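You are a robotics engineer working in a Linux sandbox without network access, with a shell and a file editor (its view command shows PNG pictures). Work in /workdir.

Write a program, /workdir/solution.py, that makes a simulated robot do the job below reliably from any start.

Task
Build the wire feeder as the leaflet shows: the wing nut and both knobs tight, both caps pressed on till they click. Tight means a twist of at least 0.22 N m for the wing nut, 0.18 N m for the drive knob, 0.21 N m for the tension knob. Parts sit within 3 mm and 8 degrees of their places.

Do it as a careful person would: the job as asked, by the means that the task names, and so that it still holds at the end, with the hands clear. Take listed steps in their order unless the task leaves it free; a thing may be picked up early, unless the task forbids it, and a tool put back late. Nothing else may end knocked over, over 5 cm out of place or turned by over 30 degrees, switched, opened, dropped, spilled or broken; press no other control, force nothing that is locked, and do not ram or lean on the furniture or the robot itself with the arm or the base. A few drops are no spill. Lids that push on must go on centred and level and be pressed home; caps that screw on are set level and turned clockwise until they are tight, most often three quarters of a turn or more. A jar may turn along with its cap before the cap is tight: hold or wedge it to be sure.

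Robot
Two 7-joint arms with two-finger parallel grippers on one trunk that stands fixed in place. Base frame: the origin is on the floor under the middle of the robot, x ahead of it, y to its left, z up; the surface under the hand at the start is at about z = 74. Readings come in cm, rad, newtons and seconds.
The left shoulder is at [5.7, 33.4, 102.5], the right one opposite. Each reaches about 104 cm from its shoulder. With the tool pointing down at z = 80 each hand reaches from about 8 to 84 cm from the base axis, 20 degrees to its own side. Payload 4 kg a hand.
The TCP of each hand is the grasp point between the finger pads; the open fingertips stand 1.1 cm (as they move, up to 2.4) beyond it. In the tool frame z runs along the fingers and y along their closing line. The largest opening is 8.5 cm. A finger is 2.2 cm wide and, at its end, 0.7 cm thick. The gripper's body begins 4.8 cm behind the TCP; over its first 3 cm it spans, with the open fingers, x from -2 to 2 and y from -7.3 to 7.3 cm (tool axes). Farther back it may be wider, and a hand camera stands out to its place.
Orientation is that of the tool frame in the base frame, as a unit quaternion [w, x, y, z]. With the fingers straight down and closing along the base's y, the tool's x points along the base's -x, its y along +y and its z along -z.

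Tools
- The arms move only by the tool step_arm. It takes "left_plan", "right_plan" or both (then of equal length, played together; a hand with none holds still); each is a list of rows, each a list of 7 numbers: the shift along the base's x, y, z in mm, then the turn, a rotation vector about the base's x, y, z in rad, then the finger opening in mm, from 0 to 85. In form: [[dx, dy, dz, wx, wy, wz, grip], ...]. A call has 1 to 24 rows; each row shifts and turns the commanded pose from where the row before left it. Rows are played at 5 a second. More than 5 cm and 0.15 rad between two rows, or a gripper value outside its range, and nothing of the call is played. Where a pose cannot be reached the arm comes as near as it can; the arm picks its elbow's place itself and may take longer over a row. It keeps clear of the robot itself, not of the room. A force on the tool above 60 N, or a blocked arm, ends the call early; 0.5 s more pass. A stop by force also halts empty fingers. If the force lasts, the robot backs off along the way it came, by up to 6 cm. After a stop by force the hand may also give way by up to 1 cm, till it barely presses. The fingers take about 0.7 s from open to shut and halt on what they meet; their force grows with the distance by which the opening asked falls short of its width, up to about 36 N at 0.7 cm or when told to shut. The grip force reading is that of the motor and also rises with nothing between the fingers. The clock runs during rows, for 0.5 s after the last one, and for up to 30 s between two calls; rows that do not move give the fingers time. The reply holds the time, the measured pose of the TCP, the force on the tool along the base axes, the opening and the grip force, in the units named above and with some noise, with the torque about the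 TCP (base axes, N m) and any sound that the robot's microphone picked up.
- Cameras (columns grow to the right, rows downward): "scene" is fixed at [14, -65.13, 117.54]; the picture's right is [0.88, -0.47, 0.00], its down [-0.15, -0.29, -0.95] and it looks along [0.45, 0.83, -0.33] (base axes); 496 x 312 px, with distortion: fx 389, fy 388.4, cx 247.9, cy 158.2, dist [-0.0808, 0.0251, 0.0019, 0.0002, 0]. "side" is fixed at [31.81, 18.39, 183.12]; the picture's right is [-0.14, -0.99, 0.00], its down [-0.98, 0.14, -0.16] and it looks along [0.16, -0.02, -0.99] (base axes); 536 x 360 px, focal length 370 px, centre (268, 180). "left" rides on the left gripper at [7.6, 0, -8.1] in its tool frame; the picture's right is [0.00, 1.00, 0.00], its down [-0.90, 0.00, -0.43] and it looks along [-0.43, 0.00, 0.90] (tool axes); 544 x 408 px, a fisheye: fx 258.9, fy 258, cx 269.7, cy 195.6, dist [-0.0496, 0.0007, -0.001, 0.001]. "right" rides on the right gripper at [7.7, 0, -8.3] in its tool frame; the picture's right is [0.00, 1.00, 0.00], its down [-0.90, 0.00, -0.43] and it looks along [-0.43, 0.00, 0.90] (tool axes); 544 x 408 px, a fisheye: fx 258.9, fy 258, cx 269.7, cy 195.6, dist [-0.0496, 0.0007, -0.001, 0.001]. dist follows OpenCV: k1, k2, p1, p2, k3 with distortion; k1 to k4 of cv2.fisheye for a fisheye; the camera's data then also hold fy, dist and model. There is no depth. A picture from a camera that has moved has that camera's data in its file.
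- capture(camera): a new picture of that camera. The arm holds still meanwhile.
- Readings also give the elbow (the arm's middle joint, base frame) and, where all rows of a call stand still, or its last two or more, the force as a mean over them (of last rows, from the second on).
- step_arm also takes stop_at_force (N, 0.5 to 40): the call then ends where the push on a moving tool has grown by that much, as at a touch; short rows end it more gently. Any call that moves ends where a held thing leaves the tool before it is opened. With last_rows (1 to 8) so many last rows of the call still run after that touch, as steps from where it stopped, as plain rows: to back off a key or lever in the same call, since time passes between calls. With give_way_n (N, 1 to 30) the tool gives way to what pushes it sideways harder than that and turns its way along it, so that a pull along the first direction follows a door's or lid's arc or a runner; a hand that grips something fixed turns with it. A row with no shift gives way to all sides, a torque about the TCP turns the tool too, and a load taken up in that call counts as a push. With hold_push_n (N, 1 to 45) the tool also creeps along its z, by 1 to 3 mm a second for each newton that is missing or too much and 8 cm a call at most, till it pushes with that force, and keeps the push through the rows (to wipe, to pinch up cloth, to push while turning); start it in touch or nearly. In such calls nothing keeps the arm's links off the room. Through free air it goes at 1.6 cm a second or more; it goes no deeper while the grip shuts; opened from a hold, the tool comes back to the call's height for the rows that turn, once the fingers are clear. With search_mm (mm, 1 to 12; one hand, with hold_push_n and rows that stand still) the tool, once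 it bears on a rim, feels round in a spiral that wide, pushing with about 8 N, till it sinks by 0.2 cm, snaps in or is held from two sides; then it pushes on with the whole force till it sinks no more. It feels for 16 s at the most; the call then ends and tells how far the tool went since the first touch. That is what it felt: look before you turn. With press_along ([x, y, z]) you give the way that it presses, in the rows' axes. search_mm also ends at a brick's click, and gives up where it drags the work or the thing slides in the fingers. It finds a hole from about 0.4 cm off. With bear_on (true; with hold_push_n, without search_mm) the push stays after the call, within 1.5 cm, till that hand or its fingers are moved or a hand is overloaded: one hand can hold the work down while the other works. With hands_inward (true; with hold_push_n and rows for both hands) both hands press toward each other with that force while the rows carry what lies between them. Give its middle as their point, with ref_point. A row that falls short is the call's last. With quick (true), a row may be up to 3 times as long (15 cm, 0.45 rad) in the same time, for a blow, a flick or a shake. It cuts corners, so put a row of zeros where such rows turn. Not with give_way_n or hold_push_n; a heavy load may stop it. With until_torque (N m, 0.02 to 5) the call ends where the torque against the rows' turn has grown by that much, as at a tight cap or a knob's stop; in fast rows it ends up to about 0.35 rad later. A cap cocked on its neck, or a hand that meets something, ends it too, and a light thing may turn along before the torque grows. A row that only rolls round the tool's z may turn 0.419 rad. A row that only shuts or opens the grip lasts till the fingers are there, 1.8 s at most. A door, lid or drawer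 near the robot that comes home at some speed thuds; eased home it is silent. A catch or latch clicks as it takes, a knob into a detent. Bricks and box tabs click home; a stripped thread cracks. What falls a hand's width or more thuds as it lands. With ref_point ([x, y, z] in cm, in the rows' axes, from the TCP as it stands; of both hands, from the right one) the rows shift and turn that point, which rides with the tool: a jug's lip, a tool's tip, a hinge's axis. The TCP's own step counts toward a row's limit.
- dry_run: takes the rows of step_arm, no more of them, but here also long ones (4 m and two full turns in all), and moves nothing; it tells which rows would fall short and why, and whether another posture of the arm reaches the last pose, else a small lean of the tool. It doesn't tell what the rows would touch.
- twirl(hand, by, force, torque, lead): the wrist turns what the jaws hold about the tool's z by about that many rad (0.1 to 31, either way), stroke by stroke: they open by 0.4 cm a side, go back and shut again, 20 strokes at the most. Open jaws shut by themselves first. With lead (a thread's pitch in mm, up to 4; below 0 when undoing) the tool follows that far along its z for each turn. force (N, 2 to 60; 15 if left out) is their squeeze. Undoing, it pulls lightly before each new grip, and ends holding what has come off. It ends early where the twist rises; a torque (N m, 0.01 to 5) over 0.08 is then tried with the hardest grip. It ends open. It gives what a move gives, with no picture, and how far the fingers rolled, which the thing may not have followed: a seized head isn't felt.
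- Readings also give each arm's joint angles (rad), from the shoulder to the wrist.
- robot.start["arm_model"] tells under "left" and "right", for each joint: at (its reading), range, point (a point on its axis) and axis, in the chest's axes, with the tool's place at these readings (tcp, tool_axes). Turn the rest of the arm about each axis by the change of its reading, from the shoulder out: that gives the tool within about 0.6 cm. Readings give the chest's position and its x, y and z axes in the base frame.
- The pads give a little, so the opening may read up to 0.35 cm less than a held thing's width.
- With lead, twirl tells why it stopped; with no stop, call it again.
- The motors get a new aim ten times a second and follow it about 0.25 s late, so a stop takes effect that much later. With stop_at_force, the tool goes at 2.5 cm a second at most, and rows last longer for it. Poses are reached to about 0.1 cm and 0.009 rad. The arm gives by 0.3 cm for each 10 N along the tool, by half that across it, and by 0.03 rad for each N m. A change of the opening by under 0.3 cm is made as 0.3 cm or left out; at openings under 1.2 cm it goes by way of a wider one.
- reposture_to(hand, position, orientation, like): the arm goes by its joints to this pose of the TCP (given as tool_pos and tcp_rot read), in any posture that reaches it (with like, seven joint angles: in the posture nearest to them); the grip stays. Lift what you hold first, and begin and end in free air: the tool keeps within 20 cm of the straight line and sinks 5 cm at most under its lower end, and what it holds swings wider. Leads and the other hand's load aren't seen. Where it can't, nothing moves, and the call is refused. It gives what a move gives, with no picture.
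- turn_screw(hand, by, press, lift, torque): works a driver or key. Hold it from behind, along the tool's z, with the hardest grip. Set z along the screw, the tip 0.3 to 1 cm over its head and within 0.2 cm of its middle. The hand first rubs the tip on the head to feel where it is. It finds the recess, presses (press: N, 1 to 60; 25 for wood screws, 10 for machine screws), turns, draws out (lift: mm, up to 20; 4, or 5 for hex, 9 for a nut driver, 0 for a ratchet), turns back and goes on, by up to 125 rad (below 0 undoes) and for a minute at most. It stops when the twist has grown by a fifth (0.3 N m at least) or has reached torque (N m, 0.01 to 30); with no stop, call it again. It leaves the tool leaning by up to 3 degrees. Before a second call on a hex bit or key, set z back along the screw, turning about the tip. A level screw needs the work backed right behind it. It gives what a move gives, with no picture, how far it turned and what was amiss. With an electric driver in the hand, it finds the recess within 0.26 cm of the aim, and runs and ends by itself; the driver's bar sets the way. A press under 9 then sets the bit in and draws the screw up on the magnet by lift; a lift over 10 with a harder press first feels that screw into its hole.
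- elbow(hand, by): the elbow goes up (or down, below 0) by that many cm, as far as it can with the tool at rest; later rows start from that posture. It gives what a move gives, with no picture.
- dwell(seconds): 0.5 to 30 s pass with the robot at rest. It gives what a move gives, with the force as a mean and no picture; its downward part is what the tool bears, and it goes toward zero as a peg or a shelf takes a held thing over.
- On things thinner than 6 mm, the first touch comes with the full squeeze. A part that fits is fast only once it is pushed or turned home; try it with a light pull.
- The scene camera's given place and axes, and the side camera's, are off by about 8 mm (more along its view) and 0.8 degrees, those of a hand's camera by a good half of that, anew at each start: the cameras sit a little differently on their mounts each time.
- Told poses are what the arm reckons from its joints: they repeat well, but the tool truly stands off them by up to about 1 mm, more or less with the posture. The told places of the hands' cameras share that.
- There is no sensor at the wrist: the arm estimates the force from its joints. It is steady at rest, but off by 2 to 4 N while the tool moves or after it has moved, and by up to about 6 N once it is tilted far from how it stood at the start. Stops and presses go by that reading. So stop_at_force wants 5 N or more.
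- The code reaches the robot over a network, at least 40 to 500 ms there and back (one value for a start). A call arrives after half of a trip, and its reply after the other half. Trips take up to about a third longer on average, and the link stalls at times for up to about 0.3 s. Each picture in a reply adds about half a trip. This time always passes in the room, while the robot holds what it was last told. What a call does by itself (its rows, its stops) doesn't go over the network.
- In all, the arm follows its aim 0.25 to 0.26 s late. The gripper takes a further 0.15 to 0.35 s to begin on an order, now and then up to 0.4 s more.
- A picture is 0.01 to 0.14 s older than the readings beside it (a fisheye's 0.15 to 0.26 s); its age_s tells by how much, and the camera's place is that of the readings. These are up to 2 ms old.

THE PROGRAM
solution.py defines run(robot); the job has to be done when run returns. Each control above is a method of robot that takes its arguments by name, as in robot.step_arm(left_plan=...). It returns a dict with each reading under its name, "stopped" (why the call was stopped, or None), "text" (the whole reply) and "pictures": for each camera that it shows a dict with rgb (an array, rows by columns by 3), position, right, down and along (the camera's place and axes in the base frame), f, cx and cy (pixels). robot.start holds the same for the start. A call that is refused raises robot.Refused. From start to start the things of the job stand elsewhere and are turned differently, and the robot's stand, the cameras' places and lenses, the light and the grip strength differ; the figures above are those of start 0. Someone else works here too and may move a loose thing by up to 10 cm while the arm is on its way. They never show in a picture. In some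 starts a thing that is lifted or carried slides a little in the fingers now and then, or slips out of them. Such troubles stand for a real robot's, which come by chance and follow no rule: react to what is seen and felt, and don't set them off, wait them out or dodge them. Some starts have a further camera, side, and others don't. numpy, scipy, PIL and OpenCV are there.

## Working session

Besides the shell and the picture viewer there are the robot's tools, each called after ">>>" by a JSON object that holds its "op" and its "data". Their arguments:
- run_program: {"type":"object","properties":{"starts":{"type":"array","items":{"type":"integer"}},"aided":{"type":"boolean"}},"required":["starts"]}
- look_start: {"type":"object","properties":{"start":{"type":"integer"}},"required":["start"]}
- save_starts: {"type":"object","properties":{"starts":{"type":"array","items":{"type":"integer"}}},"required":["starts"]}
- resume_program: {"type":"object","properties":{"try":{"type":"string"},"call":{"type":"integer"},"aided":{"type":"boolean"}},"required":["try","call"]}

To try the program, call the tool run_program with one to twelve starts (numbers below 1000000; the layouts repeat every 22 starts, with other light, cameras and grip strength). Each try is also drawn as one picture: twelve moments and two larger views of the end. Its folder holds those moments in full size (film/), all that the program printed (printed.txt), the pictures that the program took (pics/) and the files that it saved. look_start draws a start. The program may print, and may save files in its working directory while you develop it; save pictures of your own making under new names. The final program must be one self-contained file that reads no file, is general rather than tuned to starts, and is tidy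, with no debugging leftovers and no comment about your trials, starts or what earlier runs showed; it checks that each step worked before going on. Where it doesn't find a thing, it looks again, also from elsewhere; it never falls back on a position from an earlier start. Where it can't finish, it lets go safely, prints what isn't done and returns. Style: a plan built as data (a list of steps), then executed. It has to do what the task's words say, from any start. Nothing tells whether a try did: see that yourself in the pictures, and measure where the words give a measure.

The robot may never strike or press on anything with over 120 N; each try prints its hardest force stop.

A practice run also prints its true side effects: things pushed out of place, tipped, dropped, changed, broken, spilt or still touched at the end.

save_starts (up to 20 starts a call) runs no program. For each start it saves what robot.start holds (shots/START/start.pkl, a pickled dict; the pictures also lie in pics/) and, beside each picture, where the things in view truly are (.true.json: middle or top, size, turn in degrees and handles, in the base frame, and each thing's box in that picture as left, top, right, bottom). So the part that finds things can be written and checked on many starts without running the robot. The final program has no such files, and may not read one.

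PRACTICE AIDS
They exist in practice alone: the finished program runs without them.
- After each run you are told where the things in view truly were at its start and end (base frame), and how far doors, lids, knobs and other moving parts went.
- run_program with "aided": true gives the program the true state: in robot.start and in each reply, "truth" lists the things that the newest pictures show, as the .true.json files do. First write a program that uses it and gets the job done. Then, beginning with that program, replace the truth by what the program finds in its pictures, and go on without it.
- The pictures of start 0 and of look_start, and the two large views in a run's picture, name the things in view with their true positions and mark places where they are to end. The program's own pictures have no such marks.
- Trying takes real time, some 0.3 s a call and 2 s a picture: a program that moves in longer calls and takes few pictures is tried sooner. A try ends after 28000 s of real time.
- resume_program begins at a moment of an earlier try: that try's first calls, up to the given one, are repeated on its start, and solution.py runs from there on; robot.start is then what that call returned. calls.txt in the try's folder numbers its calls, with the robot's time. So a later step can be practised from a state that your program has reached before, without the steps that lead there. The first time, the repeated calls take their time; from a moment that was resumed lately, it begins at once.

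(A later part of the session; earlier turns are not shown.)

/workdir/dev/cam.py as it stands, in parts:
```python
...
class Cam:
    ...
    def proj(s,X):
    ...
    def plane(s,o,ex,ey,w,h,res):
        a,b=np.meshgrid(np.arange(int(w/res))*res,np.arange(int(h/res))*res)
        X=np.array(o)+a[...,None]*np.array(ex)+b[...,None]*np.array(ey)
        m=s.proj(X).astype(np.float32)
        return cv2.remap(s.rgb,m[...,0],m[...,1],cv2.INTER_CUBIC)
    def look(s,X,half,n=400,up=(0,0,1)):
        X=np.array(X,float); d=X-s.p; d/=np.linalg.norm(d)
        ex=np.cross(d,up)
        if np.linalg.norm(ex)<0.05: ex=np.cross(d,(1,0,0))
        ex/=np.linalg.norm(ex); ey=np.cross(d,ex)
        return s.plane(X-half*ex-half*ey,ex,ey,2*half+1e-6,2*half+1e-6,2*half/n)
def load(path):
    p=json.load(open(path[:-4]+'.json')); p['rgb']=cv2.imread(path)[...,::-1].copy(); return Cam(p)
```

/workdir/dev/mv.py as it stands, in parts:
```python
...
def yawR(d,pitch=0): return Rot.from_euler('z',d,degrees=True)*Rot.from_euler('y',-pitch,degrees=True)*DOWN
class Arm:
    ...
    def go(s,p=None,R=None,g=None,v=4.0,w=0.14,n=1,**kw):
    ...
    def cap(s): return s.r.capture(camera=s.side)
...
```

View /tmp/a.png

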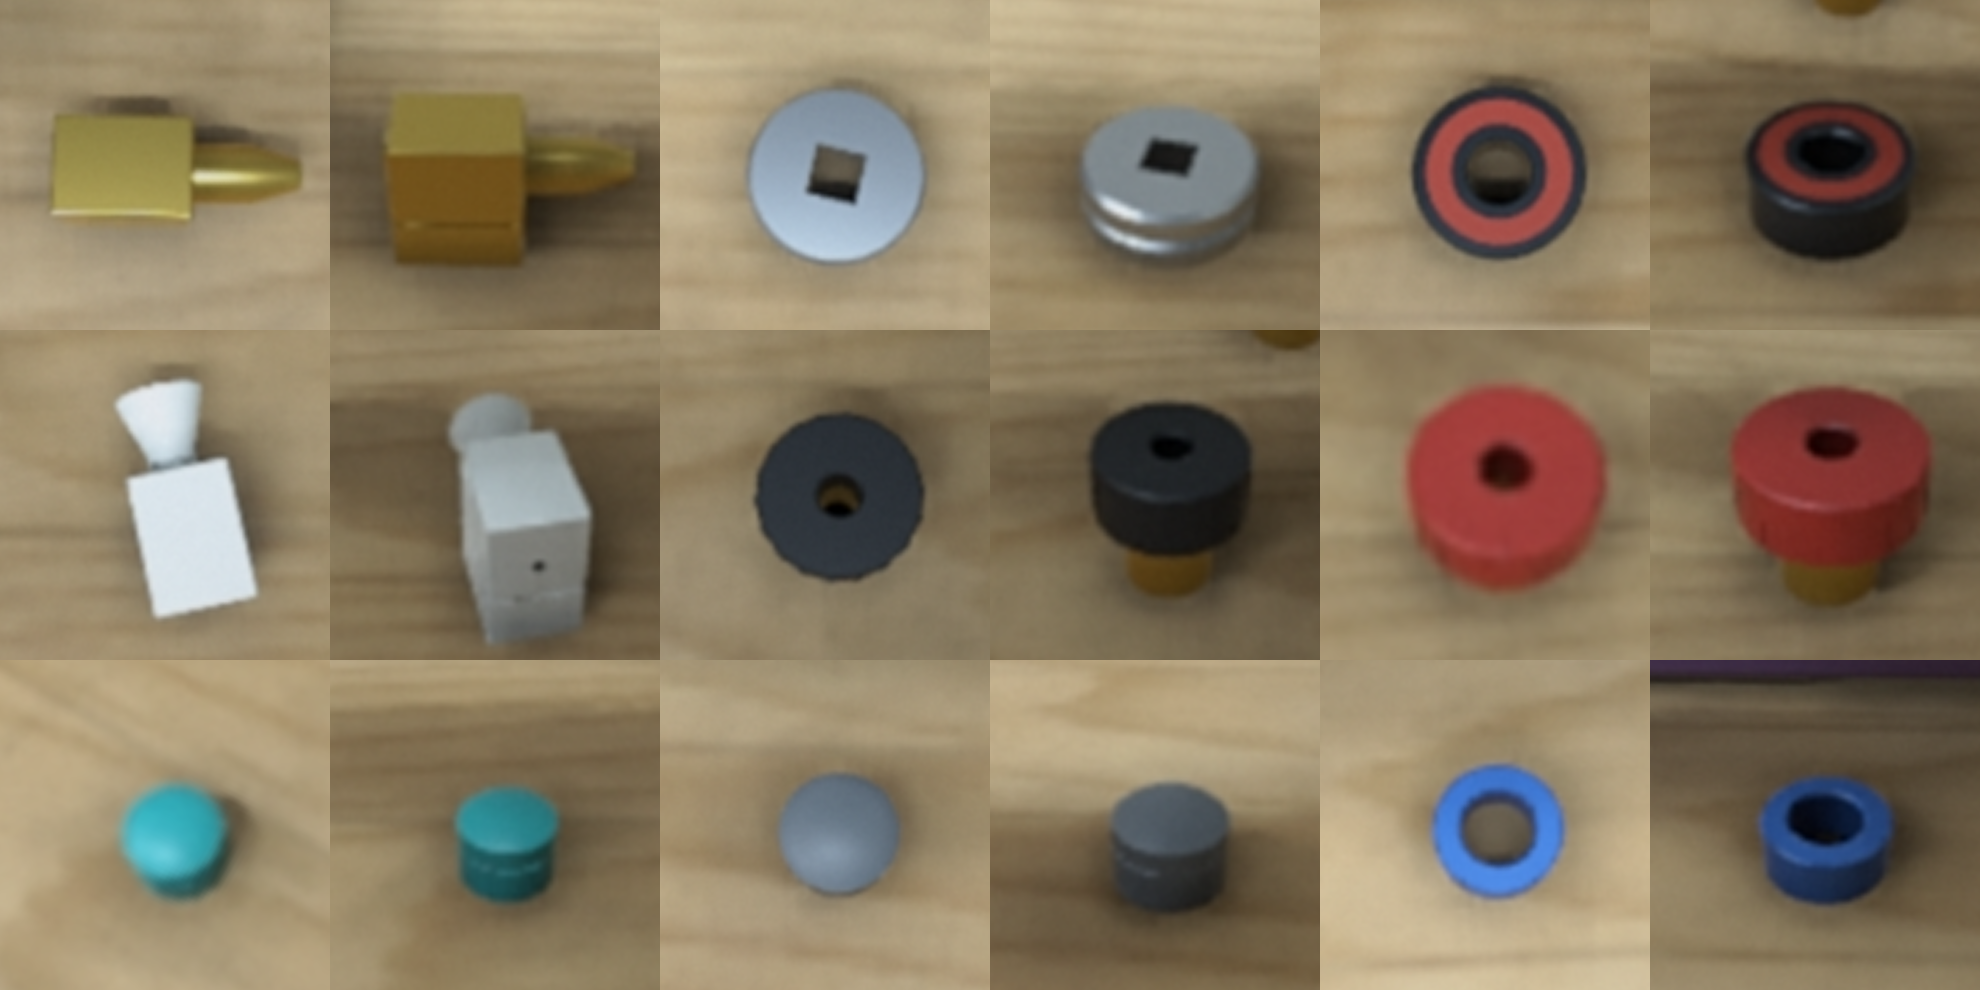

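View /tmp/b.png

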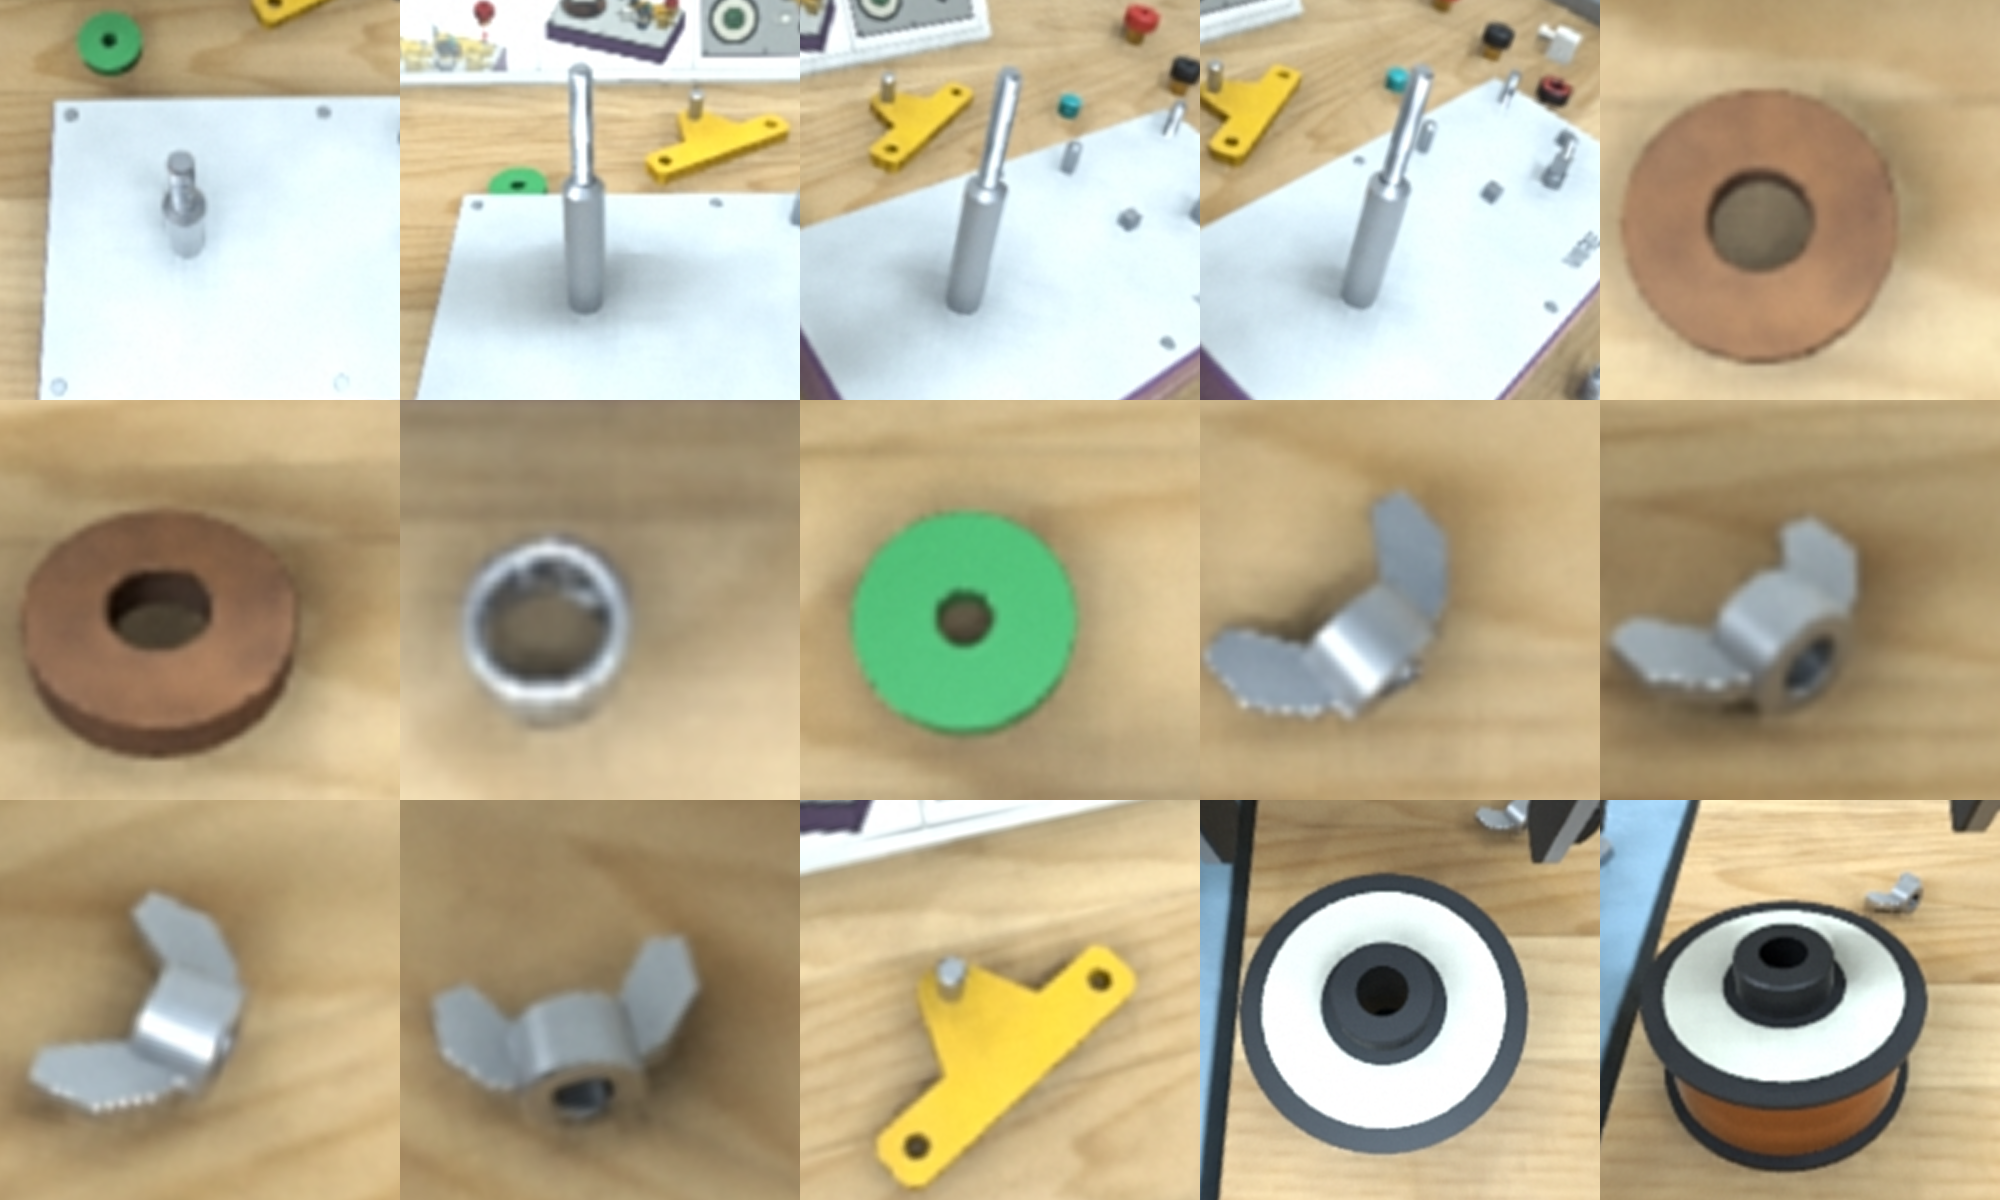

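```bash
cd /workdir; awk '{print}' dump.txt | grep -v "tilt" | python3 -c "
import sys,re,numpy as np
s=-1
for l in sys.stdin:
    if l.startswith('START'): s+=1; continue
    m=re.match(r'\s+(.*?) (\[.*?\]) (\[.*?\]) (\S+) (\S+) (\[.*?\])',l)
    n,c,sz,yaw,tilt=m.group(1),eval(m.group(2)),eval(m.group(3)),float(m.group(4)),float(m.group(5))
    d=min(np.hypot(c[0]-6,c[1]-33),np.hypot(c[0]-6,c[1]+33))
    if (tilt!=0 and n!='wing nut') or (n=='wing nut') or d>71 and n not in('magnet',): print(s,n,c,yaw,tilt,round(d,1))
"
cat > solution.py <<'E'
import sys; sys.path.insert(0,'/workdir/dev')
from mv import *
import time
def run(robot):
    L=Arm(robot,'left'); R=Arm(robot,'right')
    L.go([45,45,110])
    for A,p,yaws in ((R,[55,2,94],(0,-60,-120,-180,-240,-270)),(L,[55,14,96],(0,60,120,180,240,270))):
        A.go(p,yawR(0))
        for y in yaws:
            r=A.go(p,yawR(y)); print(y,r[A.side+'_joint angles'],r[A.side+'_tool_pos'],r[A.side+'_tcp_rot']); A.cap()
        A.go(p,yawR(yaws[2])); A.go(p,yawR(0))
        for d in ([8,0,0],[-8,0,0],[0,-10,0],[0,0,8],[0,5,-3] if A is R else [0,-5,-3]):
            A.go(np.array(p)+d); A.cap()
        A.go([42,p[1]*3-20,85+A.p[2]*0]if False else [42,p[1],96]); A.go([38,p[1],84])
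        for g in (85,60,40,30,20,10,0):
            r=A.go(g=g,n=4); print(g,r[A.side+'_width'],r[A.side+'_grip_force']); A.cap()
        A.go([40,p[1],100],g=85)
        A.go([45,-35 if A is R else 45,110])
E
```

```text
0 pressure arm [75.1, 13.4, 75.5] 118.0 0.0 71.8
0 roller cap [71.2, 1.2, 74.7] -7.0 0.0 72.5
0 tension knob [78.2, -13.6, 75.5] 135.0 0.0 74.8
0 wing nut [66.9, 37.9, 74.8] 132.0 90.0 61.1
1 pivot cap [71.4, 2.5, 74.8] 114.0 0.0 72.2
1 pressure arm [77.5, -20.0, 75.5] 3.0 0.0 72.7
1 wing nut [45.6, 9.9, 74.8] -156.0 90.0 45.8
2 drive roll [74.3, -13.5, 74.6] 38.0 0.0 71.0
2 pivot cap [81.0, 14.7, 74.8] -39.0 0.0 77.2
2 pressure arm [77.8, -0.6, 75.5] -21.0 0.0 78.8
2 pressure roller [73.9, 7.5, 74.6] 122.0 0.0 72.5
2 spool washer [74.4, 13.9, 74.5] -37.0 0.0 71.0
2 wing nut [43.5, 14.2, 74.8] -170.0 90.0 41.9
3 brake spring [75.4, 14.5, 75.0] 55.0 0.0 71.8
3 drive knob [73.8, -4.2, 75.4] -85.0 0.0 73.7
3 pressure arm [87.6, -35.3, 75.5] 51.0 0.0 81.6
3 roller cap [70.4, 0.0, 74.7] 169.0 0.0 72.4
3 tension knob [76.0, -17.4, 75.5] -21.0 0.0 71.7
3 wing nut [62.3, -29.0, 74.8] -31.0 90.0 56.4
4 brake disc [83.9, 44.4, 74.5] 148.0 0.0 78.7
4 brake spring [78.4, 22.7, 75.0] 40.0 0.0 73.1
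4 outlet guide [75.4, -15.1, 75.3] -19.0 0.0 71.7
4 wing nut [72.8, -0.7, 74.8] -85.0 90.0 74.2
5 pressure arm [74.1, 9.9, 75.5] 65.0 0.0 71.9
5 shaft spacer [73.1, -8.6, 74.5] 94.0 0.0 71.4
5 tension knob [79.6, -20.8, 75.5] 33.0 0.0 74.6
5 wing nut [67.7, 31.1, 74.8] 26.0 90.0 61.7
6 drive roll [82.3, -27.2, 74.6] 15.0 0.0 76.5
6 pressure arm [73.9, 4.2, 75.5] -51.0 0.0 73.8
6 shaft spacer [74.9, -9.0, 74.5] 8.0 0.0 73.0
6 wing nut [51.5, 26.3, 74.8] -164.0 90.0 46.0
7 pressure arm [73.1, -1.1, 75.5] -140.0 0.0 74.3
7 wing nut [77.7, 7.9, 74.8] 10.0 90.0 76.0
8 pivot cap [80.5, -25.4, 74.8] -147.0 0.0 74.9
8 pressure arm [71.6, -4.0, 75.5] 60.0 0.0 71.7
8 tension knob [78.7, -16.5, 75.5] 4.0 0.0 74.5
8 wing nut [67.5, 18.6, 74.8] -78.0 90.0 63.2
9 inlet guide [79.1, -21.4, 75.3] -39.0 0.0 74.0
9 outlet guide [75.9, -12.4, 75.3] 176.0 0.0 72.9
9 pressure arm [72.7, -6.1, 75.5] -5.0 0.0 71.9
9 roller cap [79.2, 10.8, 74.7] 147.0 0.0 76.5
9 wing nut [69.7, 4.7, 74.8] -164.0 90.0 69.7
10 roller cap [74.5, -11.9, 74.7] 2.0 0.0 71.7
10 wing nut [40.2, 3.1, 74.8] 5.0 90.0 45.4
11 drive knob [74.2, 3.2, 75.4] -154.0 0.0 74.4
11 spool washer [76.8, 25.2, 74.5] 112.0 0.0 71.2
11 wing nut [68.8, -4.7, 74.8] 107.0 90.0 68.9
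12 drive roll [79.1, -21.3, 74.6] 92.0 0.0 74.0
12 pressure arm [73.2, 1.9, 75.5] -84.0 0.0 74.0
12 wing nut [76.4, 11.3, 74.8] 79.0 90.0 73.7
13 roller cap [80.8, -19.0, 74.7] -24.0 0.0 76.1
13 shaft spacer [73.8, -9.4, 74.5] -3.0 0.0 71.8
13 tension knob [79.1, 4.7, 75.5] -53.0 0.0 78.4
13 wing nut [64.0, 17.6, 74.8] 112.0 90.0 60.0
14 shaft spacer [78.5, -3.6, 74.5] 49.0 0.0 78.2
14 tension knob [83.7, -31.2, 75.5] -60.0 0.0 77.7
14 wing nut [43.8, -7.4, 74.8] -72.0 90.0 45.7
15 pivot cap [76.7, -9.5, 74.8] 56.0 0.0 74.5
15 pressure arm [72.5, 1.4, 75.5] -4.0 0.0 73.6
15 wing nut [44.2, 8.1, 74.8] 1.0 90.0 45.6
16 brake disc [77.7, 29.2, 74.5] -24.0 0.0 71.8
16 inlet guide [85.1, 3.0, 75.3] 12.0 0.0 84.6
16 spool washer [86.4, 35.0, 74.5] -99.0 0.0 80.4
16 tension knob [79.2, 12.9, 75.5] -107.0 0.0 75.9
16 wing nut [87.2, 18.5, 74.8] 54.0 90.0 82.5
17 brake disc [74.8, 12.0, 74.5] -94.0 0.0 71.9
17 drive roll [76.7, -24.9, 74.6] -109.0 0.0 71.2
17 pressure arm [76.9, -0.7, 75.5] 10.0 0.0 77.9
17 roller cap [72.4, 5.7, 74.7] 168.0 0.0 71.8
17 tension knob [78.9, -31.7, 75.5] -44.0 0.0 72.9
17 wing nut [45.4, 4.3, 74.8] 92.0 90.0 48.7
18 brake spring [76.6, 18.9, 75.0] 19.0 0.0 72.0
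18 drive roll [77.9, -14.8, 74.6] -5.0 0.0 74.2
18 pressure arm [73.8, -4.8, 75.5] 16.0 0.0 73.4
18 wing nut [70.8, -17.7, 74.8] -64.0 90.0 66.6
19 brake spring [80.4, 34.5, 75.0] 60.0 0.0 74.4
19 drive knob [82.1, -21.0, 75.4] 175.0 0.0 77.0
19 pressure arm [73.2, 9.9, 75.5] -26.0 0.0 71.1
19 tension knob [71.2, -4.3, 75.5] -59.0 0.0 71.2
19 wing nut [77.0, -9.5, 74.8] -136.0 90.0 74.8
```

>>> {"op": "run_program", "data": {"starts": [0], "aided": true}}

```text
start 0: the program ran to its end; ended at 114 s after 87 calls; force stops 0; side effects: none; picture: runs/004_start0/film.png
truly, at the start (base frame, cm): brake disc middle [40.3, 30.3, 74.5], turned -179.0 degrees; small wire spool middle [56.2, 44.1, 76.9], turned -16.0 degrees; spool washer middle [69.3, 25.9, 74.5], turned -46.0 degrees; brake spring middle [46.9, 13.7, 75.0], turned 3.0 degrees; inlet guide middle [67.0, -16.9, 75.3], turned -168.0 degrees; outlet guide middle [48.8, -5.3, 75.3], turned -91.0 degrees; shaft spacer middle [44.7, 5.2, 74.5], turned 1.0 degrees; drive roll middle [52.6, -12.9, 74.6], turned 166.0 degrees; pressure arm middle [75.1, 13.4, 75.5], turned 118.0 degrees; pressure roller middle [63.0, -10.1, 74.6], turned 114.0 degrees; wing nut middle [66.9, 37.9, 74.8], turned 132.0 degrees; drive knob middle [69.9, -10.5, 75.4], turned 75.0 degrees; roller cap middle [71.2, 1.2, 74.7], turned -7.0 degrees; pivot cap middle [34.8, -2.1, 74.8], turned -73.0 degrees; tension knob middle [78.2, -13.6, 75.5], turned 135.0 degrees; feeder base middle [57.0, 14.0, 82.0], turned -90.0 degrees
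truly, at the end (base frame, cm): brake disc middle [40.3, 30.3, 74.5], turned -179.0 degrees; small wire spool middle [56.2, 44.1, 76.9], turned -16.0 degrees; spool washer middle [69.3, 25.9, 74.5], turned -46.0 degrees; brake spring middle [46.9, 13.7, 75.0], turned 3.0 degrees; inlet guide middle [67.0, -16.9, 75.3], turned -168.0 degrees; outlet guide middle [48.8, -5.3, 75.3], turned -91.0 degrees; shaft spacer middle [44.7, 5.2, 74.5], turned 1.0 degrees; drive roll middle [52.6, -12.9, 74.6], turned 166.0 degrees; pressure arm middle [75.1, 13.4, 75.5], turned 118.0 degrees; pressure roller middle [63.0, -10.1, 74.6], turned 114.0 degrees; wing nut middle [66.9, 37.9, 74.8], turned 132.0 degrees; drive knob middle [69.9, -10.5, 75.4], turned 75.0 degrees; roller cap middle [71.2, 1.2, 74.7], turned -7.0 degrees; pivot cap middle [34.8, -2.1, 74.8], turned -73.0 degrees; tension knob middle [78.2, -13.6, 75.5], turned 135.0 degrees; short tube middle [54.3, -29.3, 75.2], turned 0.0 degrees
0 [0.471, 0.81, -0.34, 1.016, 0.25, 1.351, 2.377] [55.0, 2.01, 94.0] [0.0, 0.0, 1.0, 0.0]
-60 [0.578, 0.789, -0.091, 1.019, 0.066, 1.34, 1.436] [54.96, 1.99, 93.99] [-0.001, 0.501, 0.866, -0.002]
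-120 [0.675, 0.782, 0.127, 1.026, -0.093, 1.339, 0.483] [54.97, 2.05, 94.05] [0.001, 0.866, 0.5, -0.001]
-180 [0.784, 0.791, 0.374, 1.04, -0.272, 1.353, -0.452] [54.99, 1.99, 93.98] [-0.002, 1.0, 0.001, 0.0]
-240 [0.874, 0.819, 0.588, 1.045, -0.426, 1.384, -1.412] [54.98, 1.99, 93.99] [-0.001, 0.866, -0.5, 0.0]
-270 [0.929, 0.846, 0.724, 1.044, -0.522, 1.417, -1.883] [55.04, 2.0, 94.06] [-0.001, -0.706, 0.708, -0.002]
85 8.51 0.0
60 6.05 0.0
40 4.05 0.0
30 3.04 0.1
20 2.05 0.0
10 1.03 0.1
0 0.0 26.8
0 [-0.119, 0.775, -0.972, 1.318, 0.632, 1.368, 2.304] [55.01, 14.05, 95.99] [0.0, 0.0, 1.0, 0.001]
60 [-0.012, 0.688, -0.71, 1.321, 0.449, 1.295, 1.391] [55.03, 14.06, 95.94] [0.001, -0.499, 0.866, 0.002]
120 [0.117, 0.627, -0.445, 1.326, 0.271, 1.25, 0.473] [55.01, 14.05, 95.92] [-0.001, 0.866, -0.5, -0.002]
180 [0.244, 0.593, -0.211, 1.335, 0.126, 1.227, -0.468] [55.01, 14.01, 95.94] [0.0, 1.0, 0.002, 0.0]
240 [0.393, 0.578, 0.049, 1.346, -0.031, 1.218, -1.391] [55.02, 14.05, 95.93] [0.002, 0.865, 0.501, -0.001]
270 [0.471, 0.576, 0.18, 1.353, -0.105, 1.22, -1.855] [55.0, 14.05, 96.01] [0.002, 0.707, 0.708, 0.0]
85 8.51 0.0
60 6.05 0.0
40 4.05 0.1
30 3.04 0.1
20 2.05 0.0
10 1.03 0.1
0 0.0 26.2
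```

```bash
cd /workdir; ls runs/004_start0/pics/*.png | xargs -n1 basename | tr '\n' ' '; python3 -c "
import cv2,glob,numpy as np
fs=sorted(glob.glob('runs/004_start0/pics/*right.png'))[1:]
ims=[cv2.imread(f) for f in fs]
sel=[0,2,3,5,6,9,11,13,17]
cv2.imwrite('/tmp/a.png',np.vstack([np.hstack([ims[j] for j in sel[i:i+3]]) for i in (0,3,6)]))
"
```

```text
000_left.png 000_right.png 000_scene.png 000_side.png 004_right.png 007_right.png 009_right.png 011_right.png 014_right.png 016_right.png 021_right.png 024_right.png 026_right.png 028_right.png 031_right.png 036_right.png 038_right.png 040_right.png 043_right.png 045_right.png 047_right.png 050_right.png 056_left.png 058_left.png 061_left.png 063_left.png 065_left.png 068_left.png 073_left.png 075_left.png 078_left.png 080_left.png 082_left.png 087_left.png 090_left.png 092_left.png 094_left.png 097_left.png 099_left.png 101_left.png 
```

View /tmp/a.png

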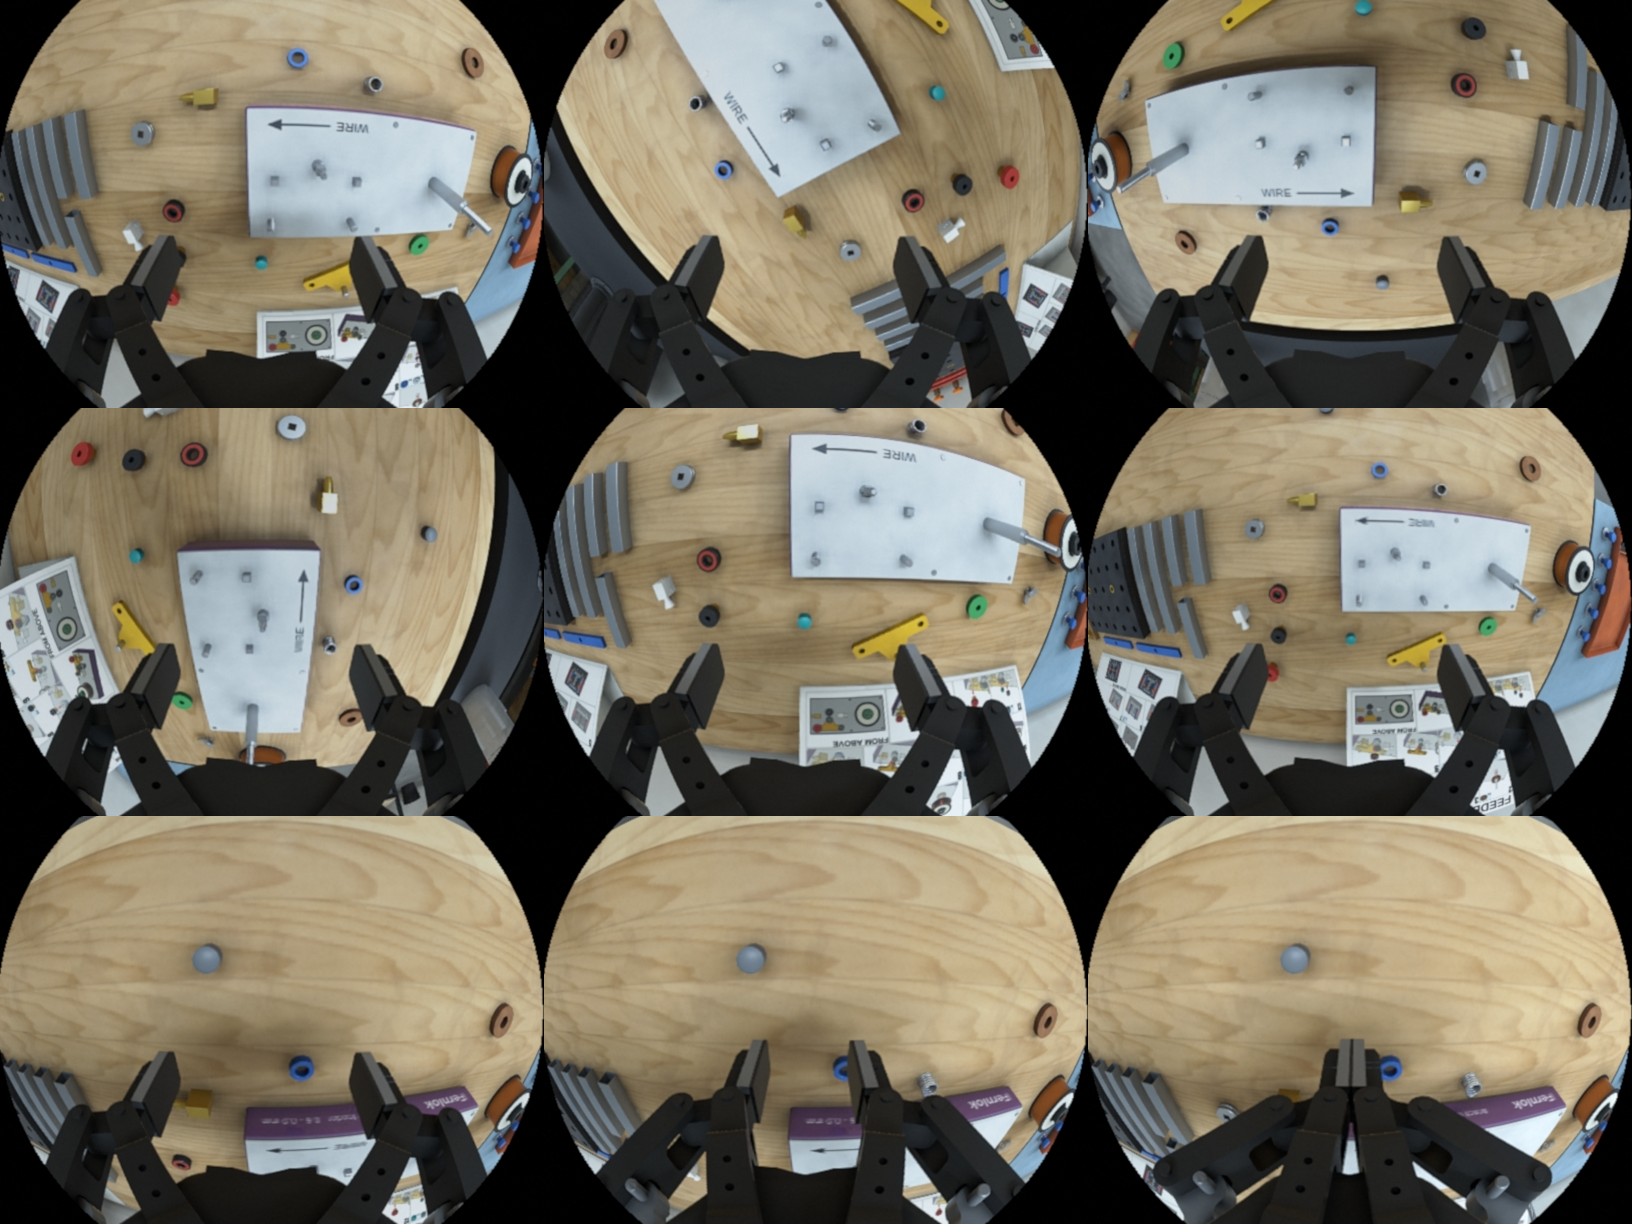

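```bash
cd /workdir; cat > dev/cal1.py <<'E'
import sys,glob,pickle; sys.path.insert(0,'dev')
from cam import *
from scipy.spatial.transform import Rotation as Rot
from scipy.optimize import least_squares
from scipy.ndimage import map_coordinates, gaussian_filter1d
import copy
np.set_printoptions(precision=3,suppress=True,linewidth=150)
st=pickle.load(open('shots/0/start.pkl','rb'))
def mount(side):
    m=st['arm_model'][side]; T=np.array(m['tool_axes']); c=Cam(st['pictures'][side])
    p=np.array(st[side+'_tool_pos'])
    return T@(c.p-p), c.R@T.T
def adj(c,d):
    c=copy.copy(c); c.p=c.p+d[:3]@c.R; c.R=Rot.from_rotvec(d[3:6]).as_matrix()@c.R; return c
def plate(q):
    x,y,yaw,z,a,b=q
    t=np.linspace(-1,1,41)[2:-2]; s=np.linspace(-1,1,23)[2:-2]
    P=np.r_[np.c_[t*a,0*t+b],np.c_[t*a,0*t-b],np.c_[0*s+a,s*b],np.c_[0*s-a,s*b]]
    N=np.r_[np.c_[0*t,0*t+1],np.c_[0*t,0*t-1],np.c_[0*s+1,0*s],np.c_[0*s-1,0*s]]
    R=np.array([[np.cos(yaw),np.sin(yaw)],[-np.sin(yaw),np.cos(yaw)]])
    P=P@R+[x,y]; N=N@R
    return np.c_[P,0*P[:,0]+z],np.c_[N,0*P[:,0]]
def measure(c,P,N,k):
    T=np.cross(N,[0,0,1]); u=c.proj(P); t=c.proj(P+T*.01)-u; t/=np.linalg.norm(t,axis=1,keepdims=True)
    n=np.c_[t[:,1],-t[:,0]]; n*=np.sign(((c.proj(P+N*.01)-u)*n).sum(1))[:,None]
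    s=np.arange(-k-2,k+2.01,.25)
    prof=0
    for o in (-1,0,1):
        q=(u[:,None]+t[:,None]*o+n[:,None]*s[None,:,None]).astype(np.float32)
        prof=prof+cv2.remap(c.rgb.astype(np.float32),q[...,0],q[...,1],cv2.INTER_CUBIC)/3
    b=prof[...,2]
    g=-gaussian_filter1d(b,2,axis=1,order=1)*4
    i=g[:,8:-8].argmax(1)+8; r=np.arange(len(i))
    a0,a1,a2=g[r,i-1],g[r,i],g[r,i+1]
    off=s[i]+.25*np.clip((a0-a2)/(2*(a0-2*a1+a2)-1e-9),-1,1)
    ok=(a1>10)&(prof[r,np.minimum(i+8,len(s)-1)].max(1)>60)&(np.hypot(u[:,0]-c.cx,u[:,1]-c.cy)<255)&(u[:,1]>5)&(u[:,1]<330)&(prof[r,i-8].min(1)>120)
    return u+n*off[:,None],n,ok
if __name__=='__main__':
  out={}
  for side in('right','left'):
    print(side,mount(side))
    cs=[load(f) for f in sorted(glob.glob(f'runs/004_start0/pics/*{side}.png'))[:12]]
    x=np.r_[np.zeros(6),57,14,-np.pi/2,78,14,7.2]
    for k in (10,6,3,2,2):
        P,N=plate(x[6:]); M=[measure(adj(c,x),P,N,k) for c in cs]
        def res(x):
            P,_=plate(x[6:]); return np.concatenate([((adj(c,x).proj(P)-m)*n).sum(1)[ok] for c,(m,n,ok) in zip(cs,M)]+[[(x[9]-78)*100]])
        x=least_squares(res,x,loss='soft_l1',f_scale=.3).x; r=res(x); print(k,x,np.median(abs(r)),len(r))
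    P,N=plate(x[6:])
    for c,(m,n,ok) in zip(cs,M):
        def res(d):
            cc=adj(c,x); cc.p=cc.p+d[:3]; cc.R=cc.R@Rot.from_rotvec(d[3:]).as_matrix().T
            return ((cc.proj(P)-m)*n).sum(1)[ok]
        d=least_squares(lambda d:res(np.r_[d,0,0,0]),np.zeros(3),loss='soft_l1',f_scale=.2).x
        e=least_squares(res,np.zeros(6),loss='soft_l1',f_scale=.2).x
        print(c.p,d*10,'%.3f'%np.median(abs(res(np.r_[d,0,0,0]))),e[:3]*10,e[3:]*1000,'%.3f'%np.median(abs(res(e))),ok.sum())
    out[side]=x
  pickle.dump(out,open('dev/cal0.pkl','wb'))
E
python3 dev/cal1.py
```

```text
right (array([ 7.672,  0.042, -8.228]), array([[-0.003,  1.   , -0.001],
       [-0.902, -0.003, -0.431],
       [-0.431, -0.   ,  0.902]]))
10 [ 0.243 -0.027  0.414  0.002 -0.006  0.006 57.027 14.111 -1.57  78.    13.888  7.039] 0.2220282495992424 1192
6 [ 0.242 -0.024  0.411  0.002 -0.006  0.006 57.027 14.112 -1.57  78.    13.89   7.038] 0.22115037793490308 1193
3 [ 0.242 -0.024  0.412  0.002 -0.005  0.006 57.027 14.111 -1.57  78.    13.889  7.038] 0.2188539794784299 1186
2 [ 0.242 -0.025  0.413  0.002 -0.005  0.006 57.027 14.109 -1.57  78.    13.887  7.038] 0.21636536749936042 1182
2 [ 0.242 -0.025  0.413  0.002 -0.005  0.006 57.027 14.109 -1.57  78.    13.887  7.038] 0.21555898952323133 1182
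[ 37.8   -6.75 117.51] [ 0.409  0.7   -0.364] 0.078 [2.553 0.743 1.398] [-0.499  6.066 -0.125] 0.066 111
[ 47.33   2.04 102.24] [-0.011 -0.026 -0.555] 0.083 [ 0.648 -0.657 -0.571] [2.102 2.404 0.575] 0.050 107
[ 51.17   8.71 102.21] [-0.125 -0.019  0.171] 0.071 [0.678 0.26  0.469] [-0.534  3.339 -1.598] 0.052 82
[ 58.84   8.74 102.28] [-0.166  0.35  -0.216] 0.065 [ 1.862 -0.115 -0.245] [ 1.762  7.709 -1.819] 0.060 61
[ 62.68   2.01 102.23] [ 0.365 -0.534  0.225] 0.116 [ 1.68  -0.574 -0.174] [0.236 4.977 0.208] 0.102 82
[ 58.81  -4.63 102.23] [-0.203 -0.363  0.327] 0.145 [3.064 0.014 0.218] [-1.236  9.902  4.275] 0.066 97
[ 55.03  -5.64 102.25] [0.156 0.194 1.118] 0.089 [-0.236  0.259  1.155] [-0.231 -0.984 -0.765] 0.085 109
[ 55.32   1.98 102.2 ] [-0.258  0.261  1.546] 0.082 [-0.027  0.511  1.739] [-0.899  1.347 -1.084] 0.067 110
[ 39.33   1.94 102.22] [ 0.112  0.253 -0.682] 0.187 [ 1.743 -0.969  0.054] [2.092 5.285 3.739] 0.088 98
[ 47.22  -7.98 102.27] [ 0.268  0.196 -0.806] 0.068 [ 0.486 -0.284 -1.45 ] [2.239 0.023 0.788] 0.061 109
[ 47.38   1.97 110.22] [0.01  0.063 0.404] 0.059 [-0.214  0.203  0.374] [-0.097 -0.318 -1.095] 0.039 111
[47.29  7.03 99.23] [ 0.378 -0.659 -0.67 ] 0.102 [ 1.414 -0.044  0.23 ] [-1.935  5.39  -0.9  ] 0.081 104
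left (array([ 7.527,  0.088, -8.232]), array([[-0.002,  1.   , -0.   ],
       [-0.902, -0.002, -0.431],
       [-0.431, -0.001,  0.902]]))
10 [-0.448  0.268 -0.683  0.009  0.002 -0.003 57.05  14.124 -1.571 78.    13.858  7.046] 0.2305189195524422 1298
6 [-0.439  0.275 -0.691  0.009  0.002 -0.003 57.05  14.124 -1.571 78.    13.86   7.048] 0.22715896680976405 1304
3 [-0.437  0.276 -0.69   0.009  0.002 -0.003 57.05  14.124 -1.571 78.    13.86   7.048] 0.22873481931148673 1304
2 [-0.438  0.276 -0.692  0.009  0.002 -0.003 57.05  14.124 -1.571 78.    13.86   7.048] 0.22784063438665636 1303
2 [-0.438  0.276 -0.691  0.009  0.002 -0.003 57.05  14.124 -1.571 78.    13.86   7.048] 0.22718439072784272 1303
[ 36.54  31.79 112.19] [ 0.59   0.847 -0.876] 0.073 [1.891 0.134 1.035] [ 2.626  4.411 -0.438] 0.060 101
[ 47.42  14.12 104.23] [ 0.392 -0.253 -0.287] 0.099 [-0.46   2.617 -0.614] [-7.798 -3.094 -2.299] 0.046 112
[ 51.24   7.55 104.16] [-0.166 -0.412  0.041] 0.046 [ 0.148 -0.265  0.179] [-0.541  1.023  0.529] 0.039 110
[ 58.86   7.55 104.15] [-0.076  0.013  0.05 ] 0.094 [ 0.951 -0.202 -0.124] [0.736 3.361 1.312] 0.067 109
[ 62.65  14.13 104.17] [ 0.032 -0.365  0.126] 0.102 [ 2.192 -1.786 -0.425] [4.226 7.697 0.156] 0.064 112
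[ 58.85  20.73 104.17] [-0.178  0.764 -0.047] 0.063 [ 1.071  0.716 -0.132] [0.2   4.547 0.967] 0.055 112
[ 55.    21.73 104.19] [-0.003  0.779  0.458] 0.123 [ 2.032 -0.214  1.016] [3.03  7.414 1.51 ] 0.084 112
[ 55.45  14.08 104.14] [-0.508  0.504  0.111] 0.135 [-1.634  1.855  0.118] [-3.966 -3.78  -1.8  ] 0.141 112
[ 39.49  14.07 104.18] [ 0.45   0.    -0.387] 0.068 [ 0.758  2.135 -0.053] [-4.583  1.37  -3.881] 0.060 92
[ 47.41   4.15 104.28] [ 0.391 -0.554 -0.494] 0.070 [-0.694 -1.556 -1.617] [ 3.429 -4.195 -0.208] 0.059 112
[ 47.46  14.11 112.11] [ 0.645 -0.451  0.284] 0.099 [-0.975  0.254 -0.275] [-1.059 -4.475 -2.859] 0.058 112
[ 47.45   9.07 101.1 ] [-0.04  -0.067 -0.519] 0.081 [ 0.058 -0.402 -0.537] [ 1.482  0.645 -1.342] 0.058 106
```

```bash
cd /workdir; cat > dev/v3.py <<'E'
import sys; sys.path.insert(0,'dev')
from cal1 import *
cal=pickle.load(open('dev/cal0.pkl','rb'))
def L(f): return adj(load(f),cal['left' if 'left' in f else 'right'])
if __name__=='__main__':
    fs=sorted(glob.glob('runs/003_start0/pics/*right.png'))[1:13]
    ims=[L(fs[i]).look(X,2.5,500)[...,::-1] for i,X in ((1,[50,0,77]),(2,[50,0,77]),(3,[64,0,77]),(3,[50,0,77]))]
    f4=sorted(glob.glob('runs/004_start0/pics/*right.png'))
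    top=L(f4[7]).plane([66,30,78],(0,-1,0),(-1,0,0),32,18,0.016)[...,::-1]
    cv2.imwrite('/tmp/a.png',np.vstack([np.hstack(ims),top[:,:2000]]))
E
python3 dev/v3.py
```

```text
(no output)
```

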